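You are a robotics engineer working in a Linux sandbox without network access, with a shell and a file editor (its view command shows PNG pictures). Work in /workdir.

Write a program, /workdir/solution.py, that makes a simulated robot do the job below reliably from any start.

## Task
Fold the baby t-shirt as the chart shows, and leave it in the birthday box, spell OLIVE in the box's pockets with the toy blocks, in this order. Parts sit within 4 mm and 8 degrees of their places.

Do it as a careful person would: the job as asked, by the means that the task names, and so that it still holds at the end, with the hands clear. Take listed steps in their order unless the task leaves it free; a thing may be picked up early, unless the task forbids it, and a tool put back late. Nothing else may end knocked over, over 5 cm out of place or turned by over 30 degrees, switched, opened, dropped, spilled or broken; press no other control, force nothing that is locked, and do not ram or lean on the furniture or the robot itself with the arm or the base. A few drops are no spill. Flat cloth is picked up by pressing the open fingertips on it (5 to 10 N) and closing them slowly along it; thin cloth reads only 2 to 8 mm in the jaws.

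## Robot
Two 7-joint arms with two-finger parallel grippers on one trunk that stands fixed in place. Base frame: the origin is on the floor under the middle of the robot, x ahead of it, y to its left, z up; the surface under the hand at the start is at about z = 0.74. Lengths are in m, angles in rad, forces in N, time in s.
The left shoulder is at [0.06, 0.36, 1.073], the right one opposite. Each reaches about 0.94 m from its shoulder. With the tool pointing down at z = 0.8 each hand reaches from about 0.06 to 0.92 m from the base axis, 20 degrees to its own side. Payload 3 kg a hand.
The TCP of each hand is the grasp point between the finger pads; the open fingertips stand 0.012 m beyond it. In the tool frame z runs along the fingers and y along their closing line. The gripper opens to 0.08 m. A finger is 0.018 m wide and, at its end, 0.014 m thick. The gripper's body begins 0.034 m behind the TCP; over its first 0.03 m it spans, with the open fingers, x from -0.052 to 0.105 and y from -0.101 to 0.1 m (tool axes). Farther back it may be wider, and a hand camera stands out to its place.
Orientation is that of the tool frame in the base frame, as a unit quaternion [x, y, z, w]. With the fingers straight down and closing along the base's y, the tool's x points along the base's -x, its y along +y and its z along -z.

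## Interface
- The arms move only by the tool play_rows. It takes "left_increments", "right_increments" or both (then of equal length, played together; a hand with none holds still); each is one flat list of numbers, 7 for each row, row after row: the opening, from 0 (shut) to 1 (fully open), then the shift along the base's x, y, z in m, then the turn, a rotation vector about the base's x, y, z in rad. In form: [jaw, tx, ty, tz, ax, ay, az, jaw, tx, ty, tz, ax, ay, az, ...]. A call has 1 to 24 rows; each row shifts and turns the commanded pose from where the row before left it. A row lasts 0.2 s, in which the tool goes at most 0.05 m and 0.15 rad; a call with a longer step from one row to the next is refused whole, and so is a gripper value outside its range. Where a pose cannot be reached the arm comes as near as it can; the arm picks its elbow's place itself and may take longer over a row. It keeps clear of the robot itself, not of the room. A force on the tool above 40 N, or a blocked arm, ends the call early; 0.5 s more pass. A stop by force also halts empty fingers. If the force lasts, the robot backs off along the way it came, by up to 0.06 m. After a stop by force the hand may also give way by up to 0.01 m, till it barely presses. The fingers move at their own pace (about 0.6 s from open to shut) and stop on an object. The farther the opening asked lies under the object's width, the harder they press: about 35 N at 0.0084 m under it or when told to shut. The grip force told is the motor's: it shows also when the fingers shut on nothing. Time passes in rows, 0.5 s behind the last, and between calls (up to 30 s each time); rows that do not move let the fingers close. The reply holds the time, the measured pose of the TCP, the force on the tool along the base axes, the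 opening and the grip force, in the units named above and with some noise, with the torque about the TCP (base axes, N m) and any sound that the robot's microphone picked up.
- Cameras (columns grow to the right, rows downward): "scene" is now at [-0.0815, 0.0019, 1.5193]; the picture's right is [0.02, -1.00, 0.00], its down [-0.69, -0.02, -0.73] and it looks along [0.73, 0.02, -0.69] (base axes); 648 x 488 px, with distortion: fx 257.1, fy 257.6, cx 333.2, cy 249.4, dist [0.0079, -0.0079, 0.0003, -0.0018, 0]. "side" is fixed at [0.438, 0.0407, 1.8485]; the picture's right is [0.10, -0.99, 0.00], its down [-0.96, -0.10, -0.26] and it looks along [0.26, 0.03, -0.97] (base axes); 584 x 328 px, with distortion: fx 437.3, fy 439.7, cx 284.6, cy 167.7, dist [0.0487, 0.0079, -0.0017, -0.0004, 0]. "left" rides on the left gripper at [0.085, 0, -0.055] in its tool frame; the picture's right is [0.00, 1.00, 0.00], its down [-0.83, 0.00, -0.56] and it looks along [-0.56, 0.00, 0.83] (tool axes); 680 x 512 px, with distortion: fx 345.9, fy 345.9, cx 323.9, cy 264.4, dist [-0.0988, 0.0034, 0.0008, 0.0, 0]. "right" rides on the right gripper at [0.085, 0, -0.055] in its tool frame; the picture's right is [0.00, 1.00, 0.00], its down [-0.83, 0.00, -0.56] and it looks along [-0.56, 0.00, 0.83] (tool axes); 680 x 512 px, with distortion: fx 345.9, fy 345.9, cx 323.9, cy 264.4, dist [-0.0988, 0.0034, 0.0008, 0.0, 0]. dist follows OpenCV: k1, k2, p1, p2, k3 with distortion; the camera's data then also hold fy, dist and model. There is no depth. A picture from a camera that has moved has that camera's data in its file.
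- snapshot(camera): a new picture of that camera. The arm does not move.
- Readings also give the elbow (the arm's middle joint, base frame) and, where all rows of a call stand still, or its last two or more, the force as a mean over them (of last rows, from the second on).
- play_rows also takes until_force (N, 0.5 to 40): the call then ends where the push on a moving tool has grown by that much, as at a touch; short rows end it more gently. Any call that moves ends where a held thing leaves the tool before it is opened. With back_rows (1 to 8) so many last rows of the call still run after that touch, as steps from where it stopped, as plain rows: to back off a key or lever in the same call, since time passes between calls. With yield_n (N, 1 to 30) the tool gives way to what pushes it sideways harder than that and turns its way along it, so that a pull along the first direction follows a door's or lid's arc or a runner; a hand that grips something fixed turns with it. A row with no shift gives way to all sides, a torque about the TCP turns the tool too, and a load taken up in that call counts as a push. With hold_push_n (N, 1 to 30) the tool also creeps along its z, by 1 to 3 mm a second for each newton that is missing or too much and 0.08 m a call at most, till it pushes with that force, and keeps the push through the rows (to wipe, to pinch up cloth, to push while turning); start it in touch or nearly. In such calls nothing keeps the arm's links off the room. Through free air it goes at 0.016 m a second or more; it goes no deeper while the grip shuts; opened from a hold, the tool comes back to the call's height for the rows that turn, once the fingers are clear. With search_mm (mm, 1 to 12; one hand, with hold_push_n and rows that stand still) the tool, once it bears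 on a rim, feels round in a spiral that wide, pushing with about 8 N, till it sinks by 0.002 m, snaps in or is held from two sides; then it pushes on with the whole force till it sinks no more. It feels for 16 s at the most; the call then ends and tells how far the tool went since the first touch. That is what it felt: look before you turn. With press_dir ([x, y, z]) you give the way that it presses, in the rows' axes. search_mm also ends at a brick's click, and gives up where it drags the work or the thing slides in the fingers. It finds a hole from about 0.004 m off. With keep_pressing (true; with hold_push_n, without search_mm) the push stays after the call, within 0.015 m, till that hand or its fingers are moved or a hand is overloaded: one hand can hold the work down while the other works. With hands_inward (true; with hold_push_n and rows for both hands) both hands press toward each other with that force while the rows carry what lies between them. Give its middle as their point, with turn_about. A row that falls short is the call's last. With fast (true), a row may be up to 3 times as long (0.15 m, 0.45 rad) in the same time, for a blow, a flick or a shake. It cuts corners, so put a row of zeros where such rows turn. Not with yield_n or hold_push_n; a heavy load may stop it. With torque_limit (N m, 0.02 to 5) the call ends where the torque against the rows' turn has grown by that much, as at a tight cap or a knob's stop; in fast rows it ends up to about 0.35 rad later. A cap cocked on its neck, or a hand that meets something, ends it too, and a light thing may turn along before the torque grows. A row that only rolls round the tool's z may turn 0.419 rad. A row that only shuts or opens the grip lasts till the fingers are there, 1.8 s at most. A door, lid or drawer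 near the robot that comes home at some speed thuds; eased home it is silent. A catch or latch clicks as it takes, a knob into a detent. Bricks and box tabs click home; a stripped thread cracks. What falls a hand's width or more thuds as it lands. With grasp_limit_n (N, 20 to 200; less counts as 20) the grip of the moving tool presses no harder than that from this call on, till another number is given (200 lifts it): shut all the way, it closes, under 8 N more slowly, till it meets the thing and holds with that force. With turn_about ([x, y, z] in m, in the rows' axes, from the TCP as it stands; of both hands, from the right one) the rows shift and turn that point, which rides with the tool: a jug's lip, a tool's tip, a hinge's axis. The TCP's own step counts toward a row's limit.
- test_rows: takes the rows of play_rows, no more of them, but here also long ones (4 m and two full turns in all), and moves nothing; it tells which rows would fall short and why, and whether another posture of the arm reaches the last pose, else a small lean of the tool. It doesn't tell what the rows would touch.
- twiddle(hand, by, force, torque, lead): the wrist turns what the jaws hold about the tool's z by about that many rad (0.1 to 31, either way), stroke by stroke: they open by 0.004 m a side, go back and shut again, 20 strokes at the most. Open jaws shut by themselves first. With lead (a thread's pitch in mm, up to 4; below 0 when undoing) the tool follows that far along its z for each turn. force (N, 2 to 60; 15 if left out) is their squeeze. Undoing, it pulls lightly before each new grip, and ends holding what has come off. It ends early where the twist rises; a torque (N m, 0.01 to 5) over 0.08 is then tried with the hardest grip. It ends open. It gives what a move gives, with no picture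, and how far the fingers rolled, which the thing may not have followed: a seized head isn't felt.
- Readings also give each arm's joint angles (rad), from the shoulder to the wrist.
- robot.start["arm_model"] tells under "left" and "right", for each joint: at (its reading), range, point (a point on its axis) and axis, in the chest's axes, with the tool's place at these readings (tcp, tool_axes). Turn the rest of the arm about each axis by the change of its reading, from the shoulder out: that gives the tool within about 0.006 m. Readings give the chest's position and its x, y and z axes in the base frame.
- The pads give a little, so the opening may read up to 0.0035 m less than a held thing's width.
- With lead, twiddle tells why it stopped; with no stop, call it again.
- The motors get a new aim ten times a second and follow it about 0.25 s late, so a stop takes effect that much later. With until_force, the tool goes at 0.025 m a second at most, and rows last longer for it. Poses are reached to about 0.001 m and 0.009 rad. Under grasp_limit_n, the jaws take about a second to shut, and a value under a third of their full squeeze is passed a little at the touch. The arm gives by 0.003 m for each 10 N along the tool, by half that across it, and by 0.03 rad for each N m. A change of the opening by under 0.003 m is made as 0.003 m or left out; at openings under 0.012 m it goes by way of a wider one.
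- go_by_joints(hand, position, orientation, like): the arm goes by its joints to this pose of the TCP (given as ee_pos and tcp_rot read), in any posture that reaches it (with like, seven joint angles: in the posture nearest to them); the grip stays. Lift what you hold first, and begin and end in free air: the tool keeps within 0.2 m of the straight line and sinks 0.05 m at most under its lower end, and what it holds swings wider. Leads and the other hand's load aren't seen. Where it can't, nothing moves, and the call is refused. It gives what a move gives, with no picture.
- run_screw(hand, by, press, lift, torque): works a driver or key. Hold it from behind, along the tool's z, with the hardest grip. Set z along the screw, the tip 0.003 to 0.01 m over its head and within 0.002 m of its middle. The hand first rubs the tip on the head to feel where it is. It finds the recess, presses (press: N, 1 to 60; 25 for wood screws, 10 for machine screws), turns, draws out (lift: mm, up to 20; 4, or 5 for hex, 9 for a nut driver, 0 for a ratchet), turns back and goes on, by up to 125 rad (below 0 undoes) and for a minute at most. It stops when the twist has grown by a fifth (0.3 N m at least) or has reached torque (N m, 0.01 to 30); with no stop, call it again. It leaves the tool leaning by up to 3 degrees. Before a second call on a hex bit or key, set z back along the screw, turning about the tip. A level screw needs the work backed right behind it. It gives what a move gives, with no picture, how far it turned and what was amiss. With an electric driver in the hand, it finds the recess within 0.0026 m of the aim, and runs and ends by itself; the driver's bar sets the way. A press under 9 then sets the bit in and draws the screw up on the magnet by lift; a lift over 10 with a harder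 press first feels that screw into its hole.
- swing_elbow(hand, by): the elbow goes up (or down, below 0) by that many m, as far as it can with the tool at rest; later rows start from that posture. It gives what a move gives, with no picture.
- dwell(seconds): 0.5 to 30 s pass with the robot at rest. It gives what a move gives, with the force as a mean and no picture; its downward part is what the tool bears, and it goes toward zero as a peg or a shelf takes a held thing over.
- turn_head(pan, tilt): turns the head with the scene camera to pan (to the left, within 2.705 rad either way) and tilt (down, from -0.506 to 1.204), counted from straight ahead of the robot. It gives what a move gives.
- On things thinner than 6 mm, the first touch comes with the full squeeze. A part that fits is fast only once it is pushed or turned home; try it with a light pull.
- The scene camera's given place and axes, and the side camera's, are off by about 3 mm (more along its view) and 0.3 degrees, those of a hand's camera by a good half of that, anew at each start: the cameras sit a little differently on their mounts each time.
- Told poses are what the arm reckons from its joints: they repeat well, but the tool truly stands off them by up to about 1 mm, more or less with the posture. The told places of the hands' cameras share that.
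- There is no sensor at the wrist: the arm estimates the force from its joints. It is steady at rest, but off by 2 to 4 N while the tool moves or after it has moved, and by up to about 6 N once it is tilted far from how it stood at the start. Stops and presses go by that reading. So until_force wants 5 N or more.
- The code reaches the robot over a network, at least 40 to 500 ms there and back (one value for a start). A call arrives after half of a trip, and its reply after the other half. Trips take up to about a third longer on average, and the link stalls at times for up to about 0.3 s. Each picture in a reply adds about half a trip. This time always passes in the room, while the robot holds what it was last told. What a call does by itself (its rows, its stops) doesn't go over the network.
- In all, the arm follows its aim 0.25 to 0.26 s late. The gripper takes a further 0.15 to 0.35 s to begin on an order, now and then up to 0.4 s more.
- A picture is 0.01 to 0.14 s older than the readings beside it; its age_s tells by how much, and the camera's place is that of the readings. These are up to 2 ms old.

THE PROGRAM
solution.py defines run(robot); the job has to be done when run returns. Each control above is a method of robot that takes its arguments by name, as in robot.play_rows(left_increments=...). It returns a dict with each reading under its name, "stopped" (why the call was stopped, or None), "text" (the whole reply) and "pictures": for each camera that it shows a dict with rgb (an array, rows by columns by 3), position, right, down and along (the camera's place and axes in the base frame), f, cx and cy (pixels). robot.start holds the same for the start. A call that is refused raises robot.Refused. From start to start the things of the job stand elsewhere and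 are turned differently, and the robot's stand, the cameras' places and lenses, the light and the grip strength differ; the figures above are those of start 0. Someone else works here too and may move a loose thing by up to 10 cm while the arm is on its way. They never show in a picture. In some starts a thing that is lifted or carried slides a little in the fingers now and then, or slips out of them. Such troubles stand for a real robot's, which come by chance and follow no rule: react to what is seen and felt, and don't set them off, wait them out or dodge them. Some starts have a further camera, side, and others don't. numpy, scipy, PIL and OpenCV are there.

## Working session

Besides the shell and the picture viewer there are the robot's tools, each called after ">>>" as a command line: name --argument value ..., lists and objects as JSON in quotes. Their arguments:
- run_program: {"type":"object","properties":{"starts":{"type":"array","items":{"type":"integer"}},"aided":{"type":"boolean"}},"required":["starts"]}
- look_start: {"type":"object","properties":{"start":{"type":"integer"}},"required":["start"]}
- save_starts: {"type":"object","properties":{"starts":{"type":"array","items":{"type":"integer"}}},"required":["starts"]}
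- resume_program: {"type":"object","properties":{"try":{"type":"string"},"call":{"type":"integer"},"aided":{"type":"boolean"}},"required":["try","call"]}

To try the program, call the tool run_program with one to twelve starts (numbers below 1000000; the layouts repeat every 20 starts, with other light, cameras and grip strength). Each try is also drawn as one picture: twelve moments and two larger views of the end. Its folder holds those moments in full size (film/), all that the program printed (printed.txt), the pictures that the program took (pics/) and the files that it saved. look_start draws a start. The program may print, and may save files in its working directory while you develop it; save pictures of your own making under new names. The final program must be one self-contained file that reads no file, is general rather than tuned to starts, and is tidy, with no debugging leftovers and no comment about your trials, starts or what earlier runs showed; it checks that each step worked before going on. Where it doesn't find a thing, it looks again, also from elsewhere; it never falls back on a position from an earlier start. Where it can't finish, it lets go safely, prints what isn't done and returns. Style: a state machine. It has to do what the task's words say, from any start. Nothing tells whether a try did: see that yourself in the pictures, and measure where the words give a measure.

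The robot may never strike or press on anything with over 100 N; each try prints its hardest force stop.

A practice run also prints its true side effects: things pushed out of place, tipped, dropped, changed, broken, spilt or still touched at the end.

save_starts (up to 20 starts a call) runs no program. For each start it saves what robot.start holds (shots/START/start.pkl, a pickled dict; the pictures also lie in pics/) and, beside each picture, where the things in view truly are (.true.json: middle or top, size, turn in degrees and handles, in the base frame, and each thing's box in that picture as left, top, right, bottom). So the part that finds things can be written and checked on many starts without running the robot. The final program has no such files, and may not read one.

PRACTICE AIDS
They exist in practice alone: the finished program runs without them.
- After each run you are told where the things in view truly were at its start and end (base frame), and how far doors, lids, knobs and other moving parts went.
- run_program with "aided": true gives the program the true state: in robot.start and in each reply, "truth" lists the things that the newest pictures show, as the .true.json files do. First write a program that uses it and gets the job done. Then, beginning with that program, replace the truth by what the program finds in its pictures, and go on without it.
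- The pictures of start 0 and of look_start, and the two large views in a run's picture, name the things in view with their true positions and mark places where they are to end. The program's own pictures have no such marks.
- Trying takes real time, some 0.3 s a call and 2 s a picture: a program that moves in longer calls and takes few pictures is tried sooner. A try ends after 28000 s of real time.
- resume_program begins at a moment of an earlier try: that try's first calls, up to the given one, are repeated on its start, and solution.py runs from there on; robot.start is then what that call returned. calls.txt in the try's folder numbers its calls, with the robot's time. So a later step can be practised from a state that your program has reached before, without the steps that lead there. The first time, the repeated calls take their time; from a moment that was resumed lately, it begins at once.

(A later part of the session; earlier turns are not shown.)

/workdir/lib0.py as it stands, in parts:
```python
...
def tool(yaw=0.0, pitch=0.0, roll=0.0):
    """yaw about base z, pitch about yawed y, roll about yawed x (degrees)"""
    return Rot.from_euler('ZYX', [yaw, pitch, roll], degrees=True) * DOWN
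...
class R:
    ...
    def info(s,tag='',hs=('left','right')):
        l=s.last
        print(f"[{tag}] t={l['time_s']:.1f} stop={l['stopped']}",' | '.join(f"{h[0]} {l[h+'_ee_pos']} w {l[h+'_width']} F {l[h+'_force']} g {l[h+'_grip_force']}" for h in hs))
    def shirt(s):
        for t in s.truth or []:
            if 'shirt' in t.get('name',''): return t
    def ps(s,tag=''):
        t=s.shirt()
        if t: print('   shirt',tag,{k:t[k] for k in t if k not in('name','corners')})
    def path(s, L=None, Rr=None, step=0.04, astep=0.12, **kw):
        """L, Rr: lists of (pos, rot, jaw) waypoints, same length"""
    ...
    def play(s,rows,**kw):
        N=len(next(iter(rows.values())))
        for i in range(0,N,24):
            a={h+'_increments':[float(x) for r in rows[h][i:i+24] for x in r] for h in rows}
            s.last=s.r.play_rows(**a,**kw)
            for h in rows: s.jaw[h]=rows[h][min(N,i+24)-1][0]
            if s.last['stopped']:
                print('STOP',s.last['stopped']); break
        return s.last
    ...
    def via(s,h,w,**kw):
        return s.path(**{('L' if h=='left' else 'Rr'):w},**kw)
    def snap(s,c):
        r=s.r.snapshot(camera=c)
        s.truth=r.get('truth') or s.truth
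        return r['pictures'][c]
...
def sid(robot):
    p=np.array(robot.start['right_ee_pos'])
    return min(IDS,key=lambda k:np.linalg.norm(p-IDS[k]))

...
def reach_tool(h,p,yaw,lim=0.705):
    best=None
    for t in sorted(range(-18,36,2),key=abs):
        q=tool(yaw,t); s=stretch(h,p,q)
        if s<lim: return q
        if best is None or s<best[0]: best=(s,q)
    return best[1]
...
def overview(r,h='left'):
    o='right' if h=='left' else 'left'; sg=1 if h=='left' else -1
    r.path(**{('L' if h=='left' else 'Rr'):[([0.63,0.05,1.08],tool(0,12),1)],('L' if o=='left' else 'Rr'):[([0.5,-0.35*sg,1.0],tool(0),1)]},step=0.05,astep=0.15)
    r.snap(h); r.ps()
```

View /workdir/v/a.png

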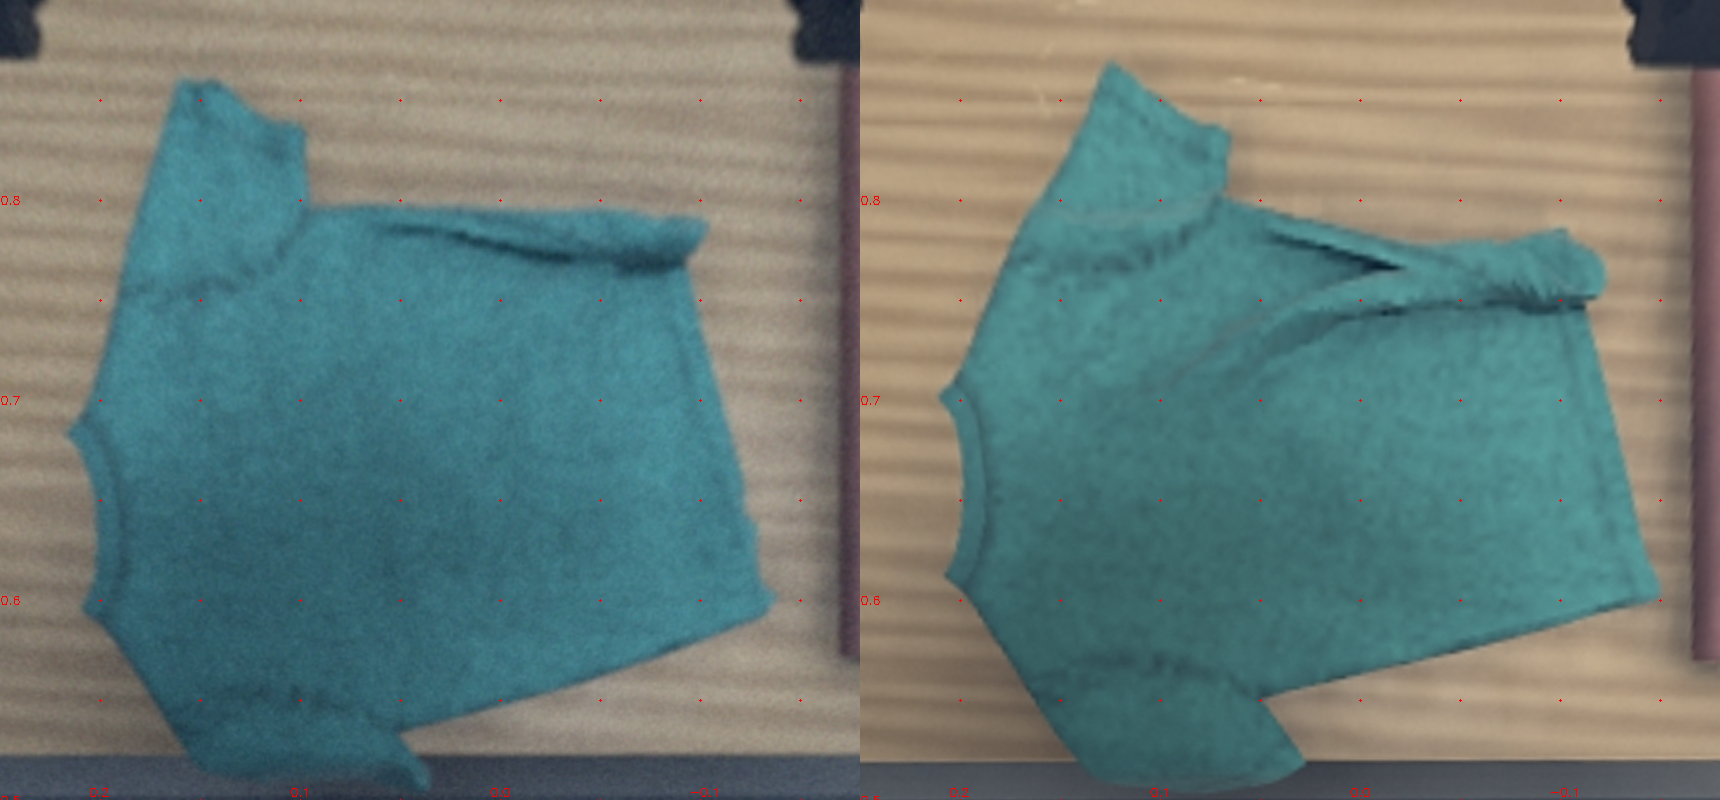

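```bash
cd /workdir; python3 - <<'E'
s=open('lib0.py').read()
s=s.replace("TZ=0.74\n","TZ=0.74\n_log=open('log.txt','w')\ndef print(*a):\n    _log.write(' '.join(str(x) for x in a)+'\\n'); _log.flush()\n")
s=s.replace("print('STOP',s.last['stopped'])","print('STOP',s.last['stopped'][:90])")
s+='''
def two(W): return {('L' if h=='left' else 'Rr'):w for h,w in W.items()}
def grab(r,W,op,mode,z0=0.80):
    r.path(**two({h:[([*W[h][0],z0],W[h][1],op),([*W[h][0],0.768],),([*W[h][0],0.7565],)] for h in W}),step=0.05,astep=0.15); r.info('down',W)
    Z=[0]*7
    if mode=='a': r.play({h:[[op]+[0]*6]+[Z]*2 for h in W},hold_push_n=6)
    if mode=='b': r.play({h:[[op]+[0]*6]+[Z]*3 for h in W},hold_push_n=6,grasp_limit_n=60)
    if mode=='c': r.play({h:[[op,0,0,-0.0035,0,0,0]]+[[op]+[0]*6]+[Z]*2 for h in W})
    if mode=='d': r.play({h:[[op]+[0]*6]+[Z]*2 for h in W},hold_push_n=3.5)
    r.info('shut '+mode,W)
def drop(r,hs,op=0.4):
    r.play({h:[[op,0,0,0,0,0,0]]+[[op,0,0,0.01,0,0,0]]+[[op,0,0,0.045,0,0,0]]*2 for h in hs})
def unit(v): return np.array(v)/np.linalg.norm(v)
def rot2(v,deg):
    c,s=np.cos(np.radians(deg)),np.sin(np.radians(deg)); return np.array([c*v[0]-s*v[1],s*v[0]+c*v[1]])
'''
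open('lib0.py','w').write(s)
E
cat lib0.py > solution.py; cat >> solution.py <<'E'
V={ # H point, H yaw, op, mode, d, sep, tidy yaw
0:((0.738,0.008),90,0.3,'a',0.03,0.285,90),
1:((0.738,0.008),90,0.3,'b',0.07,0.28,90),
2:((0.738,0.008),90,0.3,'c',0.03,0.285,0),
3:((0.738,0.008),90,0.3,'d',0.07,0.28,0),
4:((0.735,-0.002),70,0.25,'a',0.05,0.28,45),
5:((0.722,0.008),70,0.25,'b',0.05,0.28,90),
6:((0.700,0.020),70,0.25,'c',0.05,0.28,90),
7:((0.700,0.020),70,0.4,'a',0.05,0.28,0),
8:((0.715,0.012),70,0.8,'b',0.05,0.28,45),
10:((0.745,0.012),90,0.25,'c',0.05,0.28,90),
11:((0.690,0.018),70,0.3,'b',0.05,0.28,0),
12:((0.738,0.008),90,0.2,'a',0.05,0.295,45),
}
def run(robot):
    r=R(robot); k=sid(robot); t0=time.time()
    H,hy,op,mode,d,sep,ty=V[k]; print('exp',k,V[k])
    A=np.array([0.690,0.157])
    r.path(L=[([0.66,0.2,0.88],tool(-90,-10))],Rr=[([0.68,-0.05,0.88],tool(hy,-10))],step=0.05,astep=0.15)
    grab(r,{'right':(H,tool(hy,-10)),'left':(A,tool(-90,-10))},op,mode,z0=0.82)
    yl=0.185; yr=yl-sep; QL,QR=tool(-90),tool(90)
    r.path(L=[([0.66,0.17,0.9],QL),([0.56,yl,1.06+d],),([0.45,yl,1.03+d],)],Rr=[([0.66,-0.06,0.9],QR),([0.56,yr,1.06],),([0.45,yr,1.03],)],step=0.05,astep=0.15); r.info('up')
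    r.snap('scene'); r.ps('hang')
    r.path(L=[([0.45,yl,0.80+d],),([0.47+d,yl,0.785],),([0.82,yl,0.775],),([0.845,yl,0.762],tool(-90,-10))],
           Rr=[([0.45,yr,0.80],),([0.47,yr,0.785],),([0.82-d,yr,0.775],),([0.845-d,yr,0.762],)],step=0.05); r.info('laid')
    drop(r,('left','right'))
    overview(r)
    t=r.shirt(); h1,h2=np.array(t['own_corners'][0][:2]),np.array(t['own_corners'][1][:2]); n=np.array(t['neck'][:2])
    u=rot2(unit(n-h2),19.5); v=rot2(u,-90); goal=h2+0.25*v
    p=h1+0.008*u-0.004*v; g=goal+0.008*u
    print('tidy',p,g)
    yaw=ty+np.degrees(np.arctan2(v[1],v[0]))
    r.path(L=[([0.55,0.3,1.05],tool(0))],Rr=[([*p,0.85],reach_tool('right',[*p,0.85],yaw))],step=0.05,astep=0.15)
    r.snap('right')
    grab(r,{'right':(p,reach_tool('right',[*p,0.76],yaw))},0.25,mode)
    q=reach_tool('right',[*g,0.77],yaw)
    r.via('right',[([*p,0.84],),([*(p+g)/2,0.81],),([*g,0.765],q)],step=0.04); r.info('pulled',['right'])
    drop(r,['right'])
    overview(r)
    print('real',time.time()-t0)
E
```

```text
(no output)
```

>>> run_program --starts '[0,1,2,3,4,5,6,7,8,10,11,12]' --aided true

```text
start 0: the program ran to its end; ended at 49 s after 17 calls; force stops 0; side effects: none; picture: runs/006_start0/film.png
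truly, at the start (base frame, m): birthday box top [0.69, -0.3, 0.744], turned -90.0 degrees; baby t-shirt middle [0.769, 0.098, 0.761], its own corners (two of the hem, then the upper outer ends) [[0.739, 0.003, 0.742], [0.78, 0.033, 0.762], [0.884, 0.055, 0.743], [0.702, 0.172, 0.741]], the middle of its top edge [0.86, 0.1, 0.748], 27% lying open; red toy block middle [0.803, 0.412, 0.756], turned -82.0 degrees; orange toy block middle [0.664, 0.36, 0.756], turned -122.0 degrees; green toy block middle [0.767, 0.355, 0.756], turned -94.0 degrees; blue toy block middle [0.732, 0.478, 0.756], turned -71.0 degrees; purple toy block middle [0.638, 0.447, 0.756], turned -115.0 degrees; birthday box middle [0.725, -0.3, 0.757], turned -90.0 degrees; folding chart middle [1.048, -0.005, 0.873], turned -86.0 degrees
truly, at the end (base frame, m): birthday box top [0.69, -0.3, 0.744], turned -90.0 degrees; baby t-shirt middle [0.701, 0.035, 0.744], its own corners (two of the hem, then the upper outer ends) [[0.85, -0.1, 0.759], [0.652, -0.124, 0.741], [0.499, 0.049, 0.71], [0.862, 0.173, 0.745]], the middle of its top edge [0.648, 0.181, 0.742], 90% lying open; red toy block middle [0.803, 0.412, 0.756], turned -82.0 degrees; orange toy block middle [0.664, 0.36, 0.756], turned -122.0 degrees; green toy block middle [0.767, 0.355, 0.756], turned -94.0 degrees; blue toy block middle [0.732, 0.478, 0.756], turned -71.0 degrees; purple toy block middle [0.638, 0.447, 0.756], turned -115.0 degrees; birthday box middle [0.725, -0.3, 0.757], turned -90.0 degrees

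start 1: the program ran to its end; ended at 49 s after 17 calls; force stops 0; side effects: none; picture: runs/006_start1/film.png
truly, at the start (base frame, m): birthday box top [0.69, -0.3, 0.744], turned -90.0 degrees; baby t-shirt middle [0.769, 0.097, 0.761], its own corners (two of the hem, then the upper outer ends) [[0.739, 0.002, 0.742], [0.781, 0.033, 0.762], [0.884, 0.055, 0.743], [0.702, 0.171, 0.741]], the middle of its top edge [0.86, 0.099, 0.748], 27% lying open; red toy block middle [0.809, 0.44, 0.756], turned -116.0 degrees; orange toy block middle [0.739, 0.314, 0.756], turned -159.0 degrees; green toy block middle [0.874, 0.474, 0.756], turned -92.0 degrees; blue toy block middle [0.812, 0.368, 0.756], turned -36.0 degrees; purple toy block middle [0.615, 0.444, 0.756], turned -104.0 degrees; birthday box middle [0.725, -0.3, 0.757], turned -90.0 degrees
truly, at the end (base frame, m): birthday box top [0.69, -0.3, 0.744], turned -90.0 degrees; baby t-shirt middle [0.679, 0.058, 0.743], its own corners (two of the hem, then the upper outer ends) [[0.778, -0.089, 0.753], [0.595, -0.138, 0.747], [0.503, 0.105, 0.69], [0.854, 0.183, 0.746]], the middle of its top edge [0.65, 0.207, 0.742], 90% lying open; red toy block middle [0.809, 0.44, 0.756], turned -116.0 degrees; orange toy block middle [0.739, 0.314, 0.756], turned -159.0 degrees; green toy block middle [0.874, 0.474, 0.756], turned -92.0 degrees; blue toy block middle [0.812, 0.368, 0.756], turned -36.0 degrees; purple toy block middle [0.615, 0.444, 0.756], turned -104.0 degrees; birthday box middle [0.725, -0.3, 0.757], turned -90.0 degrees

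start 2: the program ran to its end; ended at 42 s after 17 calls; force stops 0; side effects: none; picture: runs/006_start2/film.png
truly, at the start (base frame, m): birthday box top [0.69, -0.3, 0.744], turned -90.0 degrees; baby t-shirt middle [0.769, 0.097, 0.761], its own corners (two of the hem, then the upper outer ends) [[0.739, 0.002, 0.742], [0.781, 0.033, 0.762], [0.884, 0.055, 0.743], [0.702, 0.171, 0.741]], the middle of its top edge [0.86, 0.099, 0.748], 27% lying open; red toy block middle [0.852, 0.311, 0.756], turned -55.0 degrees; orange toy block middle [0.735, 0.345, 0.756], turned -96.0 degrees; green toy block middle [0.903, 0.421, 0.756], turned -66.0 degrees; blue toy block middle [0.823, 0.408, 0.756], turned -44.0 degrees; purple toy block middle [0.628, 0.421, 0.756], turned -77.0 degrees; birthday box middle [0.725, -0.3, 0.757], turned -90.0 degrees
truly, at the end (base frame, m): birthday box top [0.69, -0.3, 0.744], turned -90.0 degrees; baby t-shirt middle [0.714, 0.032, 0.744], its own corners (two of the hem, then the upper outer ends) [[0.874, -0.095, 0.76], [0.694, -0.159, 0.747], [0.496, 0.035, 0.735], [0.863, 0.178, 0.745]], the middle of its top edge [0.654, 0.177, 0.742], 93% lying open; red toy block middle [0.852, 0.311, 0.756], turned -55.0 degrees; orange toy block middle [0.735, 0.345, 0.756], turned -96.0 degrees; green toy block middle [0.903, 0.421, 0.756], turned -66.0 degrees; blue toy block middle [0.823, 0.408, 0.756], turned -44.0 degrees; purple toy block middle [0.628, 0.421, 0.756], turned -77.0 degrees; birthday box middle [0.725, -0.3, 0.757], turned -90.0 degrees

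start 3: the program ran to its end; ended at 44 s after 17 calls; force stops 0; side effects: none; picture: runs/006_start3/film.png
truly, at the start (base frame, m): birthday box top [0.69, -0.3, 0.744], turned -90.0 degrees; baby t-shirt middle [0.769, 0.097, 0.761], its own corners (two of the hem, then the upper outer ends) [[0.739, 0.002, 0.742], [0.781, 0.033, 0.762], [0.884, 0.055, 0.743], [0.702, 0.171, 0.741]], the middle of its top edge [0.86, 0.099, 0.748], 27% lying open; red toy block middle [0.702, 0.294, 0.756], turned -90.0 degrees; orange toy block middle [0.568, 0.457, 0.756], turned -143.0 degrees; green toy block middle [0.865, 0.318, 0.756], turned -85.0 degrees; blue toy block middle [0.753, 0.294, 0.756], turned -72.0 degrees; purple toy block middle [0.754, 0.365, 0.756], turned -99.0 degrees
truly, at the end (base frame, m): birthday box top [0.69, -0.3, 0.744], turned -90.0 degrees; baby t-shirt middle [0.687, 0.045, 0.743], its own corners (two of the hem, then the upper outer ends) [[0.847, -0.095, 0.757], [0.605, -0.149, 0.751], [0.501, 0.092, 0.7], [0.862, 0.16, 0.746]], the middle of its top edge [0.656, 0.198, 0.742], 93% lying open; red toy block middle [0.702, 0.294, 0.756], turned -90.0 degrees; orange toy block middle [0.568, 0.457, 0.756], turned -143.0 degrees; green toy block middle [0.865, 0.318, 0.756], turned -85.0 degrees; blue toy block middle [0.753, 0.294, 0.756], turned -72.0 degrees; purple toy block middle [0.754, 0.365, 0.756], turned -99.0 degrees; birthday box middle [0.725, -0.3, 0.757], turned -90.0 degrees

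start 4: the program ran to its end; ended at 41 s after 17 calls; force stops 0; side effects: none; picture: runs/006_start4/film.png
truly, at the start (base frame, m): birthday box top [0.69, -0.3, 0.744], turned -90.0 degrees; baby t-shirt middle [0.769, 0.097, 0.761], its own corners (two of the hem, then the upper outer ends) [[0.739, 0.002, 0.742], [0.781, 0.033, 0.762], [0.884, 0.055, 0.743], [0.702, 0.171, 0.741]], the middle of its top edge [0.86, 0.099, 0.748], 27% lying open; red toy block middle [0.719, 0.331, 0.756], turned -79.0 degrees; orange toy block middle [0.581, 0.294, 0.756], turned -93.0 degrees; green toy block middle [0.908, 0.329, 0.756], turned -85.0 degrees; blue toy block middle [0.604, 0.453, 0.756], turned -32.0 degrees; purple toy block middle [0.747, 0.459, 0.756], turned -68.0 degrees; birthday box middle [0.725, -0.3, 0.757], turned -90.0 degrees
truly, at the end (base frame, m): birthday box top [0.69, -0.3, 0.744], turned -90.0 degrees; baby t-shirt middle [0.704, 0.032, 0.744], its own corners (two of the hem, then the upper outer ends) [[0.856, -0.093, 0.757], [0.657, -0.168, 0.743], [0.498, 0.049, 0.717], [0.858, 0.158, 0.742]], the middle of its top edge [0.65, 0.179, 0.742], 89% lying open; red toy block middle [0.719, 0.331, 0.756], turned -79.0 degrees; orange toy block middle [0.581, 0.294, 0.756], turned -93.0 degrees; green toy block middle [0.908, 0.329, 0.756], turned -85.0 degrees; blue toy block middle [0.604, 0.453, 0.756], turned -32.0 degrees; purple toy block middle [0.747, 0.459, 0.756], turned -68.0 degrees; birthday box middle [0.725, -0.3, 0.757], turned -90.0 degrees

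start 5: the program ran to its end; ended at 45 s after 17 calls; force stops 0; side effects: none; picture: runs/006_start5/film.png
truly, at the start (base frame, m): birthday box top [0.69, -0.3, 0.744], turned -90.0 degrees; baby t-shirt middle [0.769, 0.098, 0.761], its own corners (two of the hem, then the upper outer ends) [[0.739, 0.003, 0.742], [0.78, 0.033, 0.762], [0.884, 0.055, 0.743], [0.702, 0.172, 0.741]], the middle of its top edge [0.86, 0.1, 0.748], 27% lying open; red toy block middle [0.926, 0.3, 0.756], turned -120.0 degrees; orange toy block middle [0.6, 0.441, 0.756], turned -102.0 degrees; green toy block middle [0.824, 0.295, 0.756], turned -95.0 degrees; blue toy block middle [0.643, 0.323, 0.756], turned -51.0 degrees; purple toy block middle [0.757, 0.379, 0.756], turned -141.0 degrees; birthday box middle [0.725, -0.3, 0.757], turned -90.0 degrees
truly, at the end (base frame, m): birthday box top [0.69, -0.3, 0.744], turned -90.0 degrees; baby t-shirt middle [0.682, 0.046, 0.743], its own corners (two of the hem, then the upper outer ends) [[0.828, -0.1, 0.764], [0.59, -0.138, 0.743], [0.503, 0.101, 0.697], [0.863, 0.129, 0.743]], the middle of its top edge [0.66, 0.2, 0.742], 90% lying open; red toy block middle [0.926, 0.3, 0.756], turned -120.0 degrees; orange toy block middle [0.6, 0.441, 0.756], turned -102.0 degrees; green toy block middle [0.824, 0.295, 0.756], turned -95.0 degrees; blue toy block middle [0.643, 0.323, 0.756], turned -51.0 degrees; purple toy block middle [0.757, 0.379, 0.756], turned -141.0 degrees; birthday box middle [0.725, -0.3, 0.757], turned -90.0 degrees

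start 6: the program ran to its end; ended at 49 s after 17 calls; force stops 0; side effects: none; picture: runs/006_start6/film.png
truly, at the start (base frame, m): birthday box top [0.69, -0.3, 0.744], turned -90.0 degrees; baby t-shirt middle [0.769, 0.098, 0.761], its own corners (two of the hem, then the upper outer ends) [[0.739, 0.003, 0.742], [0.78, 0.033, 0.762], [0.884, 0.055, 0.743], [0.702, 0.172, 0.741]], the middle of its top edge [0.86, 0.1, 0.748], 27% lying open; red toy block middle [0.762, 0.28, 0.756], turned -82.0 degrees; orange toy block middle [0.587, 0.352, 0.756], turned -96.0 degrees; green toy block middle [0.85, 0.3, 0.756], turned -49.0 degrees; blue toy block middle [0.7, 0.328, 0.756], turned -46.0 degrees; purple toy block middle [0.751, 0.391, 0.756], turned -112.0 degrees; birthday box middle [0.725, -0.3, 0.757], turned -90.0 degrees
truly, at the end (base frame, m): birthday box top [0.69, -0.3, 0.744], turned -90.0 degrees; baby t-shirt middle [0.701, 0.013, 0.747], its own corners (two of the hem, then the upper outer ends) [[0.814, -0.11, 0.755], [0.62, -0.115, 0.749], [0.497, 0.046, 0.724], [0.867, 0.066, 0.748]], the middle of its top edge [0.674, 0.161, 0.742], 78% lying open; red toy block middle [0.762, 0.28, 0.756], turned -82.0 degrees; orange toy block middle [0.587, 0.352, 0.756], turned -96.0 degrees; green toy block middle [0.85, 0.3, 0.756], turned -49.0 degrees; blue toy block middle [0.7, 0.328, 0.756], turned -46.0 degrees; purple toy block middle [0.751, 0.391, 0.756], turned -112.0 degrees; birthday box middle [0.725, -0.3, 0.757], turned -90.0 degrees

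start 7: the program ran to its end; ended at 44 s after 17 calls; force stops 0; side effects: none; picture: runs/006_start7/film.png
truly, at the start (base frame, m): birthday box top [0.69, -0.3, 0.744], turned -90.0 degrees; baby t-shirt middle [0.769, 0.097, 0.761], its own corners (two of the hem, then the upper outer ends) [[0.739, 0.002, 0.742], [0.781, 0.033, 0.762], [0.884, 0.055, 0.743], [0.702, 0.171, 0.741]], the middle of its top edge [0.86, 0.099, 0.748], 27% lying open; red toy block middle [0.783, 0.332, 0.756], turned -98.0 degrees; orange toy block middle [0.676, 0.31, 0.756], turned -118.0 degrees; green toy block middle [0.886, 0.319, 0.756], turned -59.0 degrees; blue toy block middle [0.848, 0.444, 0.756], turned -60.0 degrees; purple toy block middle [0.59, 0.318, 0.756], turned -73.0 degrees; birthday box middle [0.725, -0.3, 0.757], turned -90.0 degrees
truly, at the end (base frame, m): birthday box top [0.69, -0.3, 0.744], turned -90.0 degrees; baby t-shirt middle [0.707, 0.012, 0.747], its own corners (two of the hem, then the upper outer ends) [[0.876, -0.071, 0.756], [0.647, -0.124, 0.745], [0.496, 0.032, 0.731], [0.85, 0.036, 0.741]], the middle of its top edge [0.67, 0.155, 0.742], 71% lying open; red toy block middle [0.783, 0.332, 0.756], turned -98.0 degrees; orange toy block middle [0.676, 0.31, 0.756], turned -118.0 degrees; green toy block middle [0.886, 0.319, 0.756], turned -59.0 degrees; blue toy block middle [0.848, 0.444, 0.756], turned -60.0 degrees; purple toy block middle [0.59, 0.318, 0.756], turned -73.0 degrees; birthday box middle [0.725, -0.3, 0.757], turned -90.0 degrees

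start 8: the program ran to its end; ended at 44 s after 17 calls; force stops 0; side effects: none; picture: runs/006_start8/film.png
truly, at the start (base frame, m): birthday box top [0.69, -0.3, 0.744], turned -90.0 degrees; baby t-shirt middle [0.769, 0.097, 0.761], its own corners (two of the hem, then the upper outer ends) [[0.739, 0.002, 0.742], [0.781, 0.033, 0.762], [0.884, 0.055, 0.743], [0.702, 0.171, 0.741]], the middle of its top edge [0.86, 0.099, 0.748], 27% lying open; red toy block middle [0.715, 0.296, 0.756], turned -51.0 degrees; orange toy block middle [0.708, 0.357, 0.756], turned -93.0 degrees; green toy block middle [0.867, 0.342, 0.756], turned -102.0 degrees; blue toy block middle [0.857, 0.442, 0.756], turned -43.0 degrees; purple toy block middle [0.79, 0.461, 0.756], turned -96.0 degrees; birthday box middle [0.725, -0.3, 0.757], turned -90.0 degrees
truly, at the end (base frame, m): birthday box top [0.69, -0.3, 0.744], turned -90.0 degrees; baby t-shirt middle [0.85, 0.17, 0.756], its own corners (two of the hem, then the upper outer ends) [[0.866, 0.069, 0.75], [0.904, 0.107, 0.751], [0.994, 0.2, 0.745], [0.833, 0.185, 0.785]], the middle of its top edge [0.936, 0.204, 0.742], 32% lying open; red toy block middle [0.715, 0.296, 0.756], turned -51.0 degrees; orange toy block middle [0.708, 0.357, 0.756], turned -93.0 degrees; green toy block middle [0.867, 0.342, 0.756], turned -102.0 degrees; blue toy block middle [0.857, 0.442, 0.756], turned -43.0 degrees; purple toy block middle [0.79, 0.461, 0.756], turned -96.0 degrees; birthday box middle [0.725, -0.3, 0.757], turned -90.0 degrees

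start 10: the program ran to its end; ended at 49 s after 17 calls; force stops 0; side effects: none; picture: runs/006_start10/film.png
truly, at the start (base frame, m): birthday box top [0.69, -0.3, 0.744], turned -90.0 degrees; baby t-shirt middle [0.769, 0.098, 0.761], its own corners (two of the hem, then the upper outer ends) [[0.739, 0.003, 0.742], [0.78, 0.033, 0.762], [0.884, 0.055, 0.743], [0.702, 0.172, 0.741]], the middle of its top edge [0.86, 0.1, 0.748], 27% lying open; red toy block middle [0.785, 0.329, 0.756], turned -59.0 degrees; orange toy block middle [0.661, 0.353, 0.756], turned -101.0 degrees; green toy block middle [0.944, 0.369, 0.756], turned -50.0 degrees; blue toy block middle [0.599, 0.433, 0.756], turned -4.0 degrees; purple toy block middle [0.725, 0.413, 0.756], turned -114.0 degrees
truly, at the end (base frame, m): birthday box top [0.69, -0.3, 0.744], turned -90.0 degrees; baby t-shirt middle [0.695, 0.048, 0.747], its own corners (two of the hem, then the upper outer ends) [[0.81, -0.071, 0.749], [0.67, -0.073, 0.742], [0.497, 0.027, 0.718], [0.85, 0.173, 0.747]], the middle of its top edge [0.639, 0.182, 0.742], 74% lying open; red toy block middle [0.785, 0.329, 0.756], turned -59.0 degrees; orange toy block middle [0.661, 0.353, 0.756], turned -101.0 degrees; green toy block middle [0.944, 0.369, 0.756], turned -50.0 degrees; blue toy block middle [0.599, 0.433, 0.756], turned -4.0 degrees; purple toy block middle [0.725, 0.413, 0.756], turned -114.0 degrees; birthday box middle [0.725, -0.3, 0.757], turned -90.0 degrees

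start 11: the program ran to its end; ended at 44 s after 17 calls; force stops 0; side effects: none; picture: runs/006_start11/film.png
truly, at the start (base frame, m): birthday box top [0.69, -0.3, 0.744], turned -90.0 degrees; baby t-shirt middle [0.769, 0.097, 0.761], its own corners (two of the hem, then the upper outer ends) [[0.739, 0.002, 0.742], [0.781, 0.033, 0.762], [0.884, 0.055, 0.743], [0.702, 0.171, 0.741]], the middle of its top edge [0.86, 0.099, 0.748], 27% lying open; red toy block middle [0.737, 0.351, 0.756], turned -97.0 degrees; orange toy block middle [0.587, 0.418, 0.756], turned -150.0 degrees; green toy block middle [0.819, 0.34, 0.756], turned -93.0 degrees; blue toy block middle [0.851, 0.45, 0.756], turned -69.0 degrees; purple toy block middle [0.686, 0.291, 0.756], turned -140.0 degrees; birthday box middle [0.725, -0.3, 0.757], turned -90.0 degrees
truly, at the end (base frame, m): birthday box top [0.69, -0.3, 0.744], turned -90.0 degrees; baby t-shirt middle [0.726, 0.004, 0.745], its own corners (two of the hem, then the upper outer ends) [[0.846, -0.134, 0.76], [0.646, -0.169, 0.746], [0.514, 0.041, 0.745], [0.883, 0.074, 0.741]], the middle of its top edge [0.688, 0.16, 0.742], 86% lying open; red toy block middle [0.737, 0.351, 0.756], turned -97.0 degrees; orange toy block middle [0.587, 0.418, 0.756], turned -150.0 degrees; green toy block middle [0.819, 0.34, 0.756], turned -93.0 degrees; blue toy block middle [0.851, 0.45, 0.756], turned -69.0 degrees; purple toy block middle [0.686, 0.291, 0.756], turned -140.0 degrees; birthday box middle [0.725, -0.3, 0.757], turned -90.0 degrees

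start 12: the program ran to its end; ended at 40 s after 17 calls; force stops 0; side effects: none; picture: runs/006_start12/film.png
truly, at the start (base frame, m): birthday box top [0.69, -0.3, 0.744], turned -90.0 degrees; baby t-shirt middle [0.769, 0.097, 0.761], its own corners (two of the hem, then the upper outer ends) [[0.739, 0.002, 0.742], [0.781, 0.033, 0.762], [0.884, 0.055, 0.743], [0.702, 0.171, 0.741]], the middle of its top edge [0.86, 0.099, 0.748], 27% lying open; red toy block middle [0.807, 0.37, 0.756], turned -69.0 degrees; orange toy block middle [0.592, 0.398, 0.756], turned -114.0 degrees; green toy block middle [0.919, 0.441, 0.756], turned -86.0 degrees; blue toy block middle [0.714, 0.345, 0.756], turned -47.0 degrees; purple toy block middle [0.803, 0.288, 0.756], turned -76.0 degrees; birthday box middle [0.725, -0.3, 0.757], turned -90.0 degrees
truly, at the end (base frame, m): birthday box top [0.69, -0.3, 0.744], turned -90.0 degrees; baby t-shirt middle [0.716, 0.015, 0.747], its own corners (two of the hem, then the upper outer ends) [[0.818, -0.095, 0.761], [0.691, -0.108, 0.742], [0.507, -0.012, 0.741], [0.868, 0.14, 0.743]], the middle of its top edge [0.652, 0.15, 0.742], 76% lying open; red toy block middle [0.807, 0.37, 0.756], turned -69.0 degrees; orange toy block middle [0.592, 0.398, 0.756], turned -114.0 degrees; green toy block middle [0.919, 0.441, 0.756], turned -86.0 degrees; blue toy block middle [0.714, 0.345, 0.756], turned -47.0 degrees; purple toy block middle [0.803, 0.288, 0.756], turned -76.0 degrees; birthday box middle [0.725, -0.3, 0.757], turned -90.0 degrees
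```

```bash
cd /workdir; python3 o.py 006 6 0.62 left:0:o left:-1:o; for s in 0 1 2 3 4 5 6 7 8 10 11 12; do grep -E "exp|shut|down|real|STOP" runs/006_start$s/log.txt | sed -E 's/stop=None//; s/\[0\.[0-9]+, -?0\.[0-9]+, /[/g; s/F \[[^,]*,[^,]*,/F[/g' | tr '\n' ' '; echo; done
```

```text
exp 0 ((0.738, 0.008), 90, 0.3, 'a', 0.03, 0.285, 90) [down] t=5.1  r [0.7571] w 0.0238 F[ 0.5] g 0.0 [shut a] t=11.2  r [0.7559] w 0.005 F[ 6.8] g 35.2 [down] t=33.5  r [0.7579] w 0.0202 F[ 3.3] g 0.0 [shut a] t=39.7  r [0.7574] w 0.0032 F [5.9] g 9.5 real 623.4492561817169 
exp 1 ((0.738, 0.008), 90, 0.3, 'b', 0.07, 0.28, 90) [down] t=4.9  r [0.7566] w 0.0237 F[ 1.5] g 0.0 | l [0.757] w 0.0237 F [3.6] g 0.1 [shut b] t=11.3  r [0.7555] w 0.0055 F[ 6.4] g 5.6 | l [0.7566] w 0.0017 F[ 5.8] g 40.1 [down] t=33.0  r [0.7578] w 0.0195 F[ 3.5] g 0.0 [shut b] t=39.4  r [0.7576] w 0.0 F [5.6] g 1.6 real 548.608861207962 
exp 2 ((0.738, 0.008), 90, 0.3, 'c', 0.03, 0.285, 0) [down] t=4.8  r [0.7572] w 0.0238 F[ 0.5] g 0.1 [shut c] t=7.0  r [0.756] w 0.0035 F[ 5.7] g 29.1 | l [0.7554] w 0.0018 F[ 5.4] g 29.2 [down] t=27.9  r [0.7574] w 0.0199 F[ 1.4] g 0.0 [shut c] t=34.3  r [0.755] w 0.0028 F[ 4.5] g 7.2 real 551.8822813034058 
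exp 3 ((0.738, 0.008), 90, 0.3, 'd', 0.07, 0.28, 0) [down] t=4.9  r [0.7564] w 0.0243 F[ 3.6] g 0.2 | l [0.7572] w 0.0236 F[ 0.9] g 0.0 [shut d] t=11.1  r [0.7564] w 0.0042 F[ 4.5] g 10.8 | l [0.7567] w 0.0019 F [3.4] g 28.1 [down] t=31.3  r [0.7565] w 0.0201 F[ 3.2] g 0.0 [shut d] t=37.4  r [0.7564] w 0.0027 F[ 3.6] g 13.0 real 575.9453997612 
exp 4 ((0.735, -0.002), 70, 0.25, 'a', 0.05, 0.28, 45) [down] t=5.0  r [0.7553] w 0.0203 F[ 2.9] g 0.1 | l [0.7568] w 0.0195 F[ 0.1] g 0.0 [shut a] t=7.2  r [0.7547] w 0.0027 F[ 6.5] g 21.7 | l [0.7564] w 0.002 F[ 5.9] g 22.5 [down] t=29.7  r [0.757] w 0.0195 F[ -1.8] g 0.1 [shut a] t=31.4  r [0.7546] w 0.0027 F[ 7.0] g 22.4 real 452.49279713630676 
exp 5 ((0.722, 0.008), 70, 0.25, 'b', 0.05, 0.28, 90) [down] t=4.6  r [0.7578] w 0.02 F[ 0.0] g 0.4 [shut b] t=10.9  r [0.7557] w 0.0026 F[ 6.0] g 4.1 | l [0.755] w 0.0018 F[ 7.1] g 22.6 [down] t=30.7  r [0.757] w 0.0198 F[ 1.8] g 0.0 [shut b] t=36.9  r [0.7549] w 0.0023 F [6.1] g 8.0 real 560.1344568729401 
exp 6 ((0.7, 0.02), 70, 0.25, 'c', 0.05, 0.28, 90) [down] t=5.0  r [0.7571] w 0.02 F[ 2.4] g 0.0 | l [0.7563] w 0.02 F [1.9] g 0.0 [shut c] t=11.6  r [0.7566] w 0.0036 F[ 7.2] g 15.3 | l [0.7557] w 0.0016 F [5.5] g 44.3 [down] t=32.9  r [0.7569] w 0.0203 F[ 1.3] g 0.0 [shut c] t=39.5  r [0.7557] w 0.0023 F[ 6.3] g 6.1 real 628.2530937194824 
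exp 7 ((0.7, 0.02), 70, 0.4, 'a', 0.05, 0.28, 0) [down] t=6.0  r [0.758] w 0.032 F[ 1.9] g 0.0 | l [0.758] w 0.0317 F[ 3.3] g 0.2 [shut a] t=8.1  r [0.7571] w 0.0032 F[ 6.1] g 37.1 | l [0.7557] w 0.0014 F[ 6.2] g 37.3 [down] t=28.7  r [0.7579] w 0.0198 F [1.5] g 0.1 [shut a] t=34.9  r [0.7571] w 0.0025 F [5.9] g 8.2 real 563.2220137119293 
exp 8 ((0.715, 0.012), 70, 0.8, 'b', 0.05, 0.28, 45) [down] t=4.9  r [0.756] w 0.064 F[ 5.9] g 0.0 [shut b] t=11.4  r [0.7541] w 0.0059 F[ 4.3] g 5.2 | l [0.7594] w 0.0026 F[ 6.6] g 23.3 STOP stopped in row 6 (right hand): the held thing left the tool; the commanded pose is now the [down] t=34.0  r [0.8646] w 0.0204 F [-0.3] g 0.0 [shut b] t=35.9  r [0.859] w 0.0 F[ 0.9] g 17.0 real 537.2085573673248 
exp 10 ((0.745, 0.012), 90, 0.25, 'c', 0.05, 0.28, 90) [down] t=5.8  r [0.7587] w 0.0196 F[ 0.1] g 0.1 | l [0.7567] w 0.0205 F[ 0.5] g 0.0 [shut c] t=12.5  r [0.7578] w 0.0023 F[ 5.8] g 37.1 [down] t=35.5  r [0.7572] w 0.0178 F[ 1.9] g 0.2 [shut c] t=38.4  r [0.7566] w 0.0034 F[ 3.0] g 37.2 real 552.709579706192 
exp 11 ((0.69, 0.018), 70, 0.3, 'b', 0.05, 0.28, 0) [down] t=5.7  r [0.7567] w 0.024 F[ 3.8] g 0.1 | l [0.7568] w 0.0238 F[ -0.9] g 0.0 [shut b] t=8.1  r [0.7563] w 0.0024 F[ 5.4] g 37.4 | l [0.7559] w 0.0019 F[ 6.6] g 36.7 [down] t=29.4  r [0.7568] w 0.0197 F[ 1.3] g 0.1 [shut b] t=35.9  r [0.7551] w 0.0038 F [5.8] g 13.9 real 492.56634879112244 
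exp 12 ((0.738, 0.008), 90, 0.2, 'a', 0.05, 0.295, 45) [down] t=4.8  r [0.7567] w 0.016 F[ 3.6] g 0.1 | l [0.7563] w 0.0156 F[ 0.0] g 0.0 [shut a] t=6.8  r [0.7567] w 0.0016 F[ 6.1] g 29.6 | l [0.7564] w 0.002 F[ 6.1] g 33.3 [down] t=25.2  r [0.7568] w 0.0203 F[ 3.8] g 0.3 [shut a] t=31.3  r [0.7563] w 0.0047 F[ 6.2] g 9.8 real 696.1409413814545 
```

View /workdir/v/a.png

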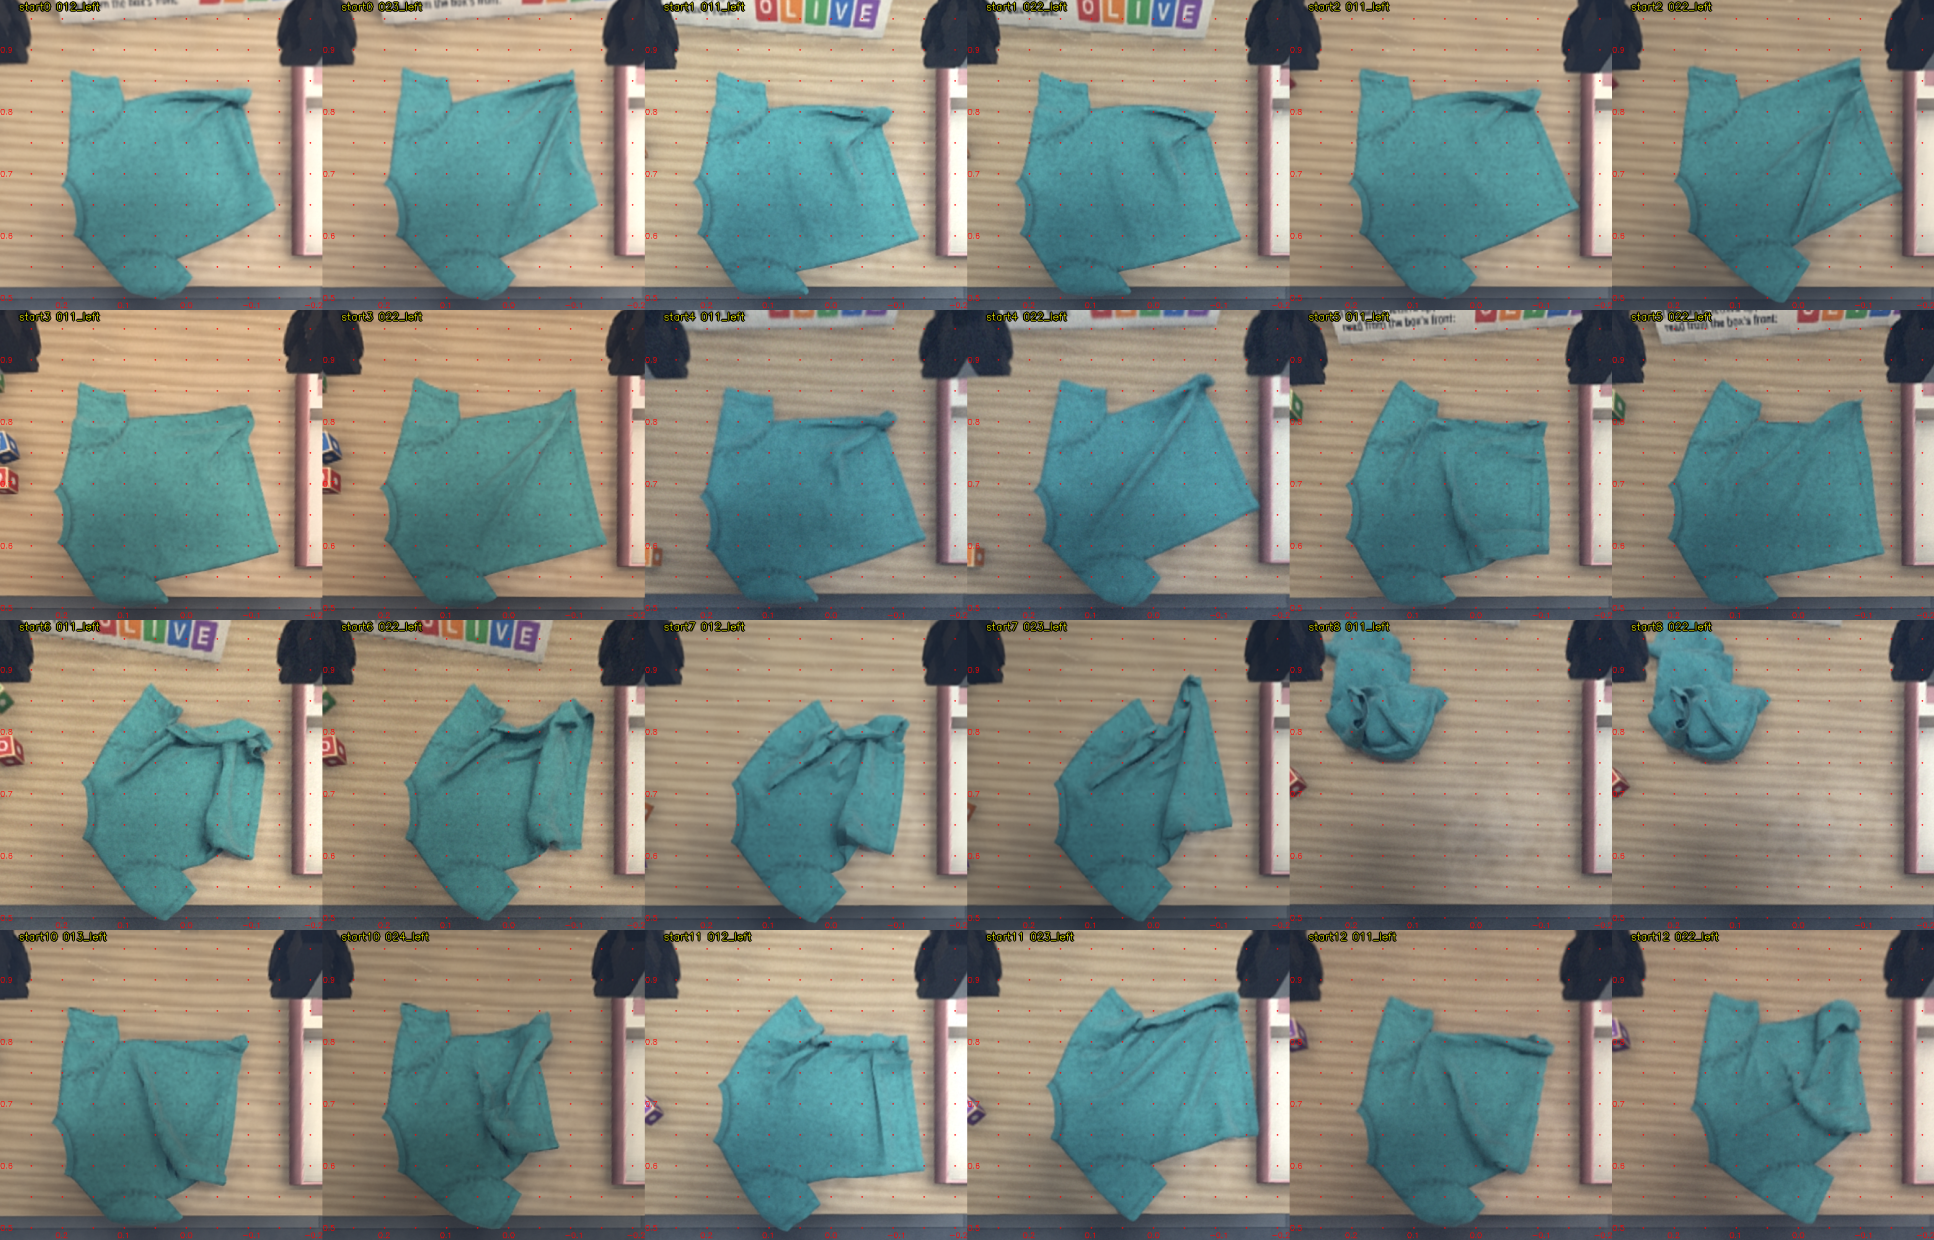

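```bash
cd /workdir; for s in 0 1 3 5; do grep -E "up|laid|pulled" runs/006_start$s/log.txt | sed -E 's/stop=None//; s/\[0\.[0-9]+, -?0\.[0-9]+, /[/g; s/F \[[^]]*\]//g' | tr '\n' ' '; echo; done
cat lib0.py > solution.py; cat >> solution.py <<'E'
def run(robot):
    r=R(robot); k=sid(robot); h='right'
    def st(tag):
        l=r.last; print(f"  {tag} t={l['time_s']:.1f} z={l[h+'_ee_pos'][2]} w={l[h+'_width']} g={l[h+'_grip_force']} Fz={l[h+'_force'][2]}",[x for x in l['text'].split('\n') if not x.startswith(('left','right_','right j','chest','head','time'))])
    def poll(n=2):
        for i in range(n): r.last=robot.dwell(seconds=0.5); st('dwell')
    Z=[0]*7; p=[0.6,-0.05]
    def down(op,q,z=0.7535):
        r.via(h,[([*p,0.80],q,op),([*p,0.765],),([*p,z],)],step=0.05,astep=0.15); st('down')
    if k==1:
        for f in (3,6,10):
            for q in (tool(90),tool(90,-15)):
                print('bare push',f)
                down(0.3,q,0.755); r.play({h:[[0.3]+[0]*6,Z]},hold_push_n=f); st('shut'); poll()
        for dz in (0.002,0.004):
            print('bare moving rows',dz)
            down(0.3,tool(90),0.753-dz); r.play({h:[[0,0,0,0.0002,0,0,0]]*4}); st('shut'); poll()
    else:
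        p=[0.738,0.008]; q=tool(90,-10)
        down(0.3,q,0.7565)
        if k==0:
            r.play({h:[[0.3]+[0]*6,Z]},hold_push_n=6); st('shut'); poll(3)
            r.play({h:[[0,0,0,0.005,0,0,0]]}); st('lift'); poll(1)
            r.play({h:[Z]}); st('again')
            r.play({h:[Z]},grasp_limit_n=200); st('again200')
            r.play({h:[[0.02]+[0]*6,Z]}); st('reopen')
        if k==3:
            r.play({h:[[0.3,0,0,-0.003,0,0,0]]+[[0,0,0,0.0002,0,0,0]]*3}); st('shut moving'); poll(3)
            r.play({h:[[0,0,0,0.005,0,0,0]]}); st('lift'); poll(1)
            r.play({h:[[0.15]+[0]*6,Z]}); st('reopen')
E
```

```text
[up] t=15.3  l [1.0566] w 0.0017  g 35.4 | r [1.027] w 0.003  g 34.7 [laid] t=20.5  l [0.7616] w 0.0017  g 34.9 | r [0.7624] w 0.003  g 34.8 [pulled] t=41.6  r [0.8234] w 0.0032  g 9.6 
[up] t=15.5  l [1.0979] w 0.0017  g 39.9 | r [1.0268] w 0.0055  g 5.6 [laid] t=20.9  l [0.7628] w 0.0017  g 40.5 | r [0.7616] w 0.0053  g 5.3 [pulled] t=41.6  r [0.7873] w 0.0  g 0.0 
[up] t=15.1  l [1.0983] w 0.0019  g 28.1 | r [1.0301] w 0.0042  g 11.5 [laid] t=19.4  l [0.7627] w 0.0019  g 28.2 | r [0.7617] w 0.0038  g 10.8 [pulled] t=39.3  r [0.7667] w 0.0027  g 12.3 
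[up] t=14.7  l [1.0767] w 0.0018  g 22.2 | r [1.0275] w 0.0023  g 3.1 [laid] t=19.6  l [0.7627] w 0.0018  g 21.8 | r [0.7629] w 0.0023  g 3.1 [pulled] t=39.1  r [0.792] w 0.0023  g 7.6 
```

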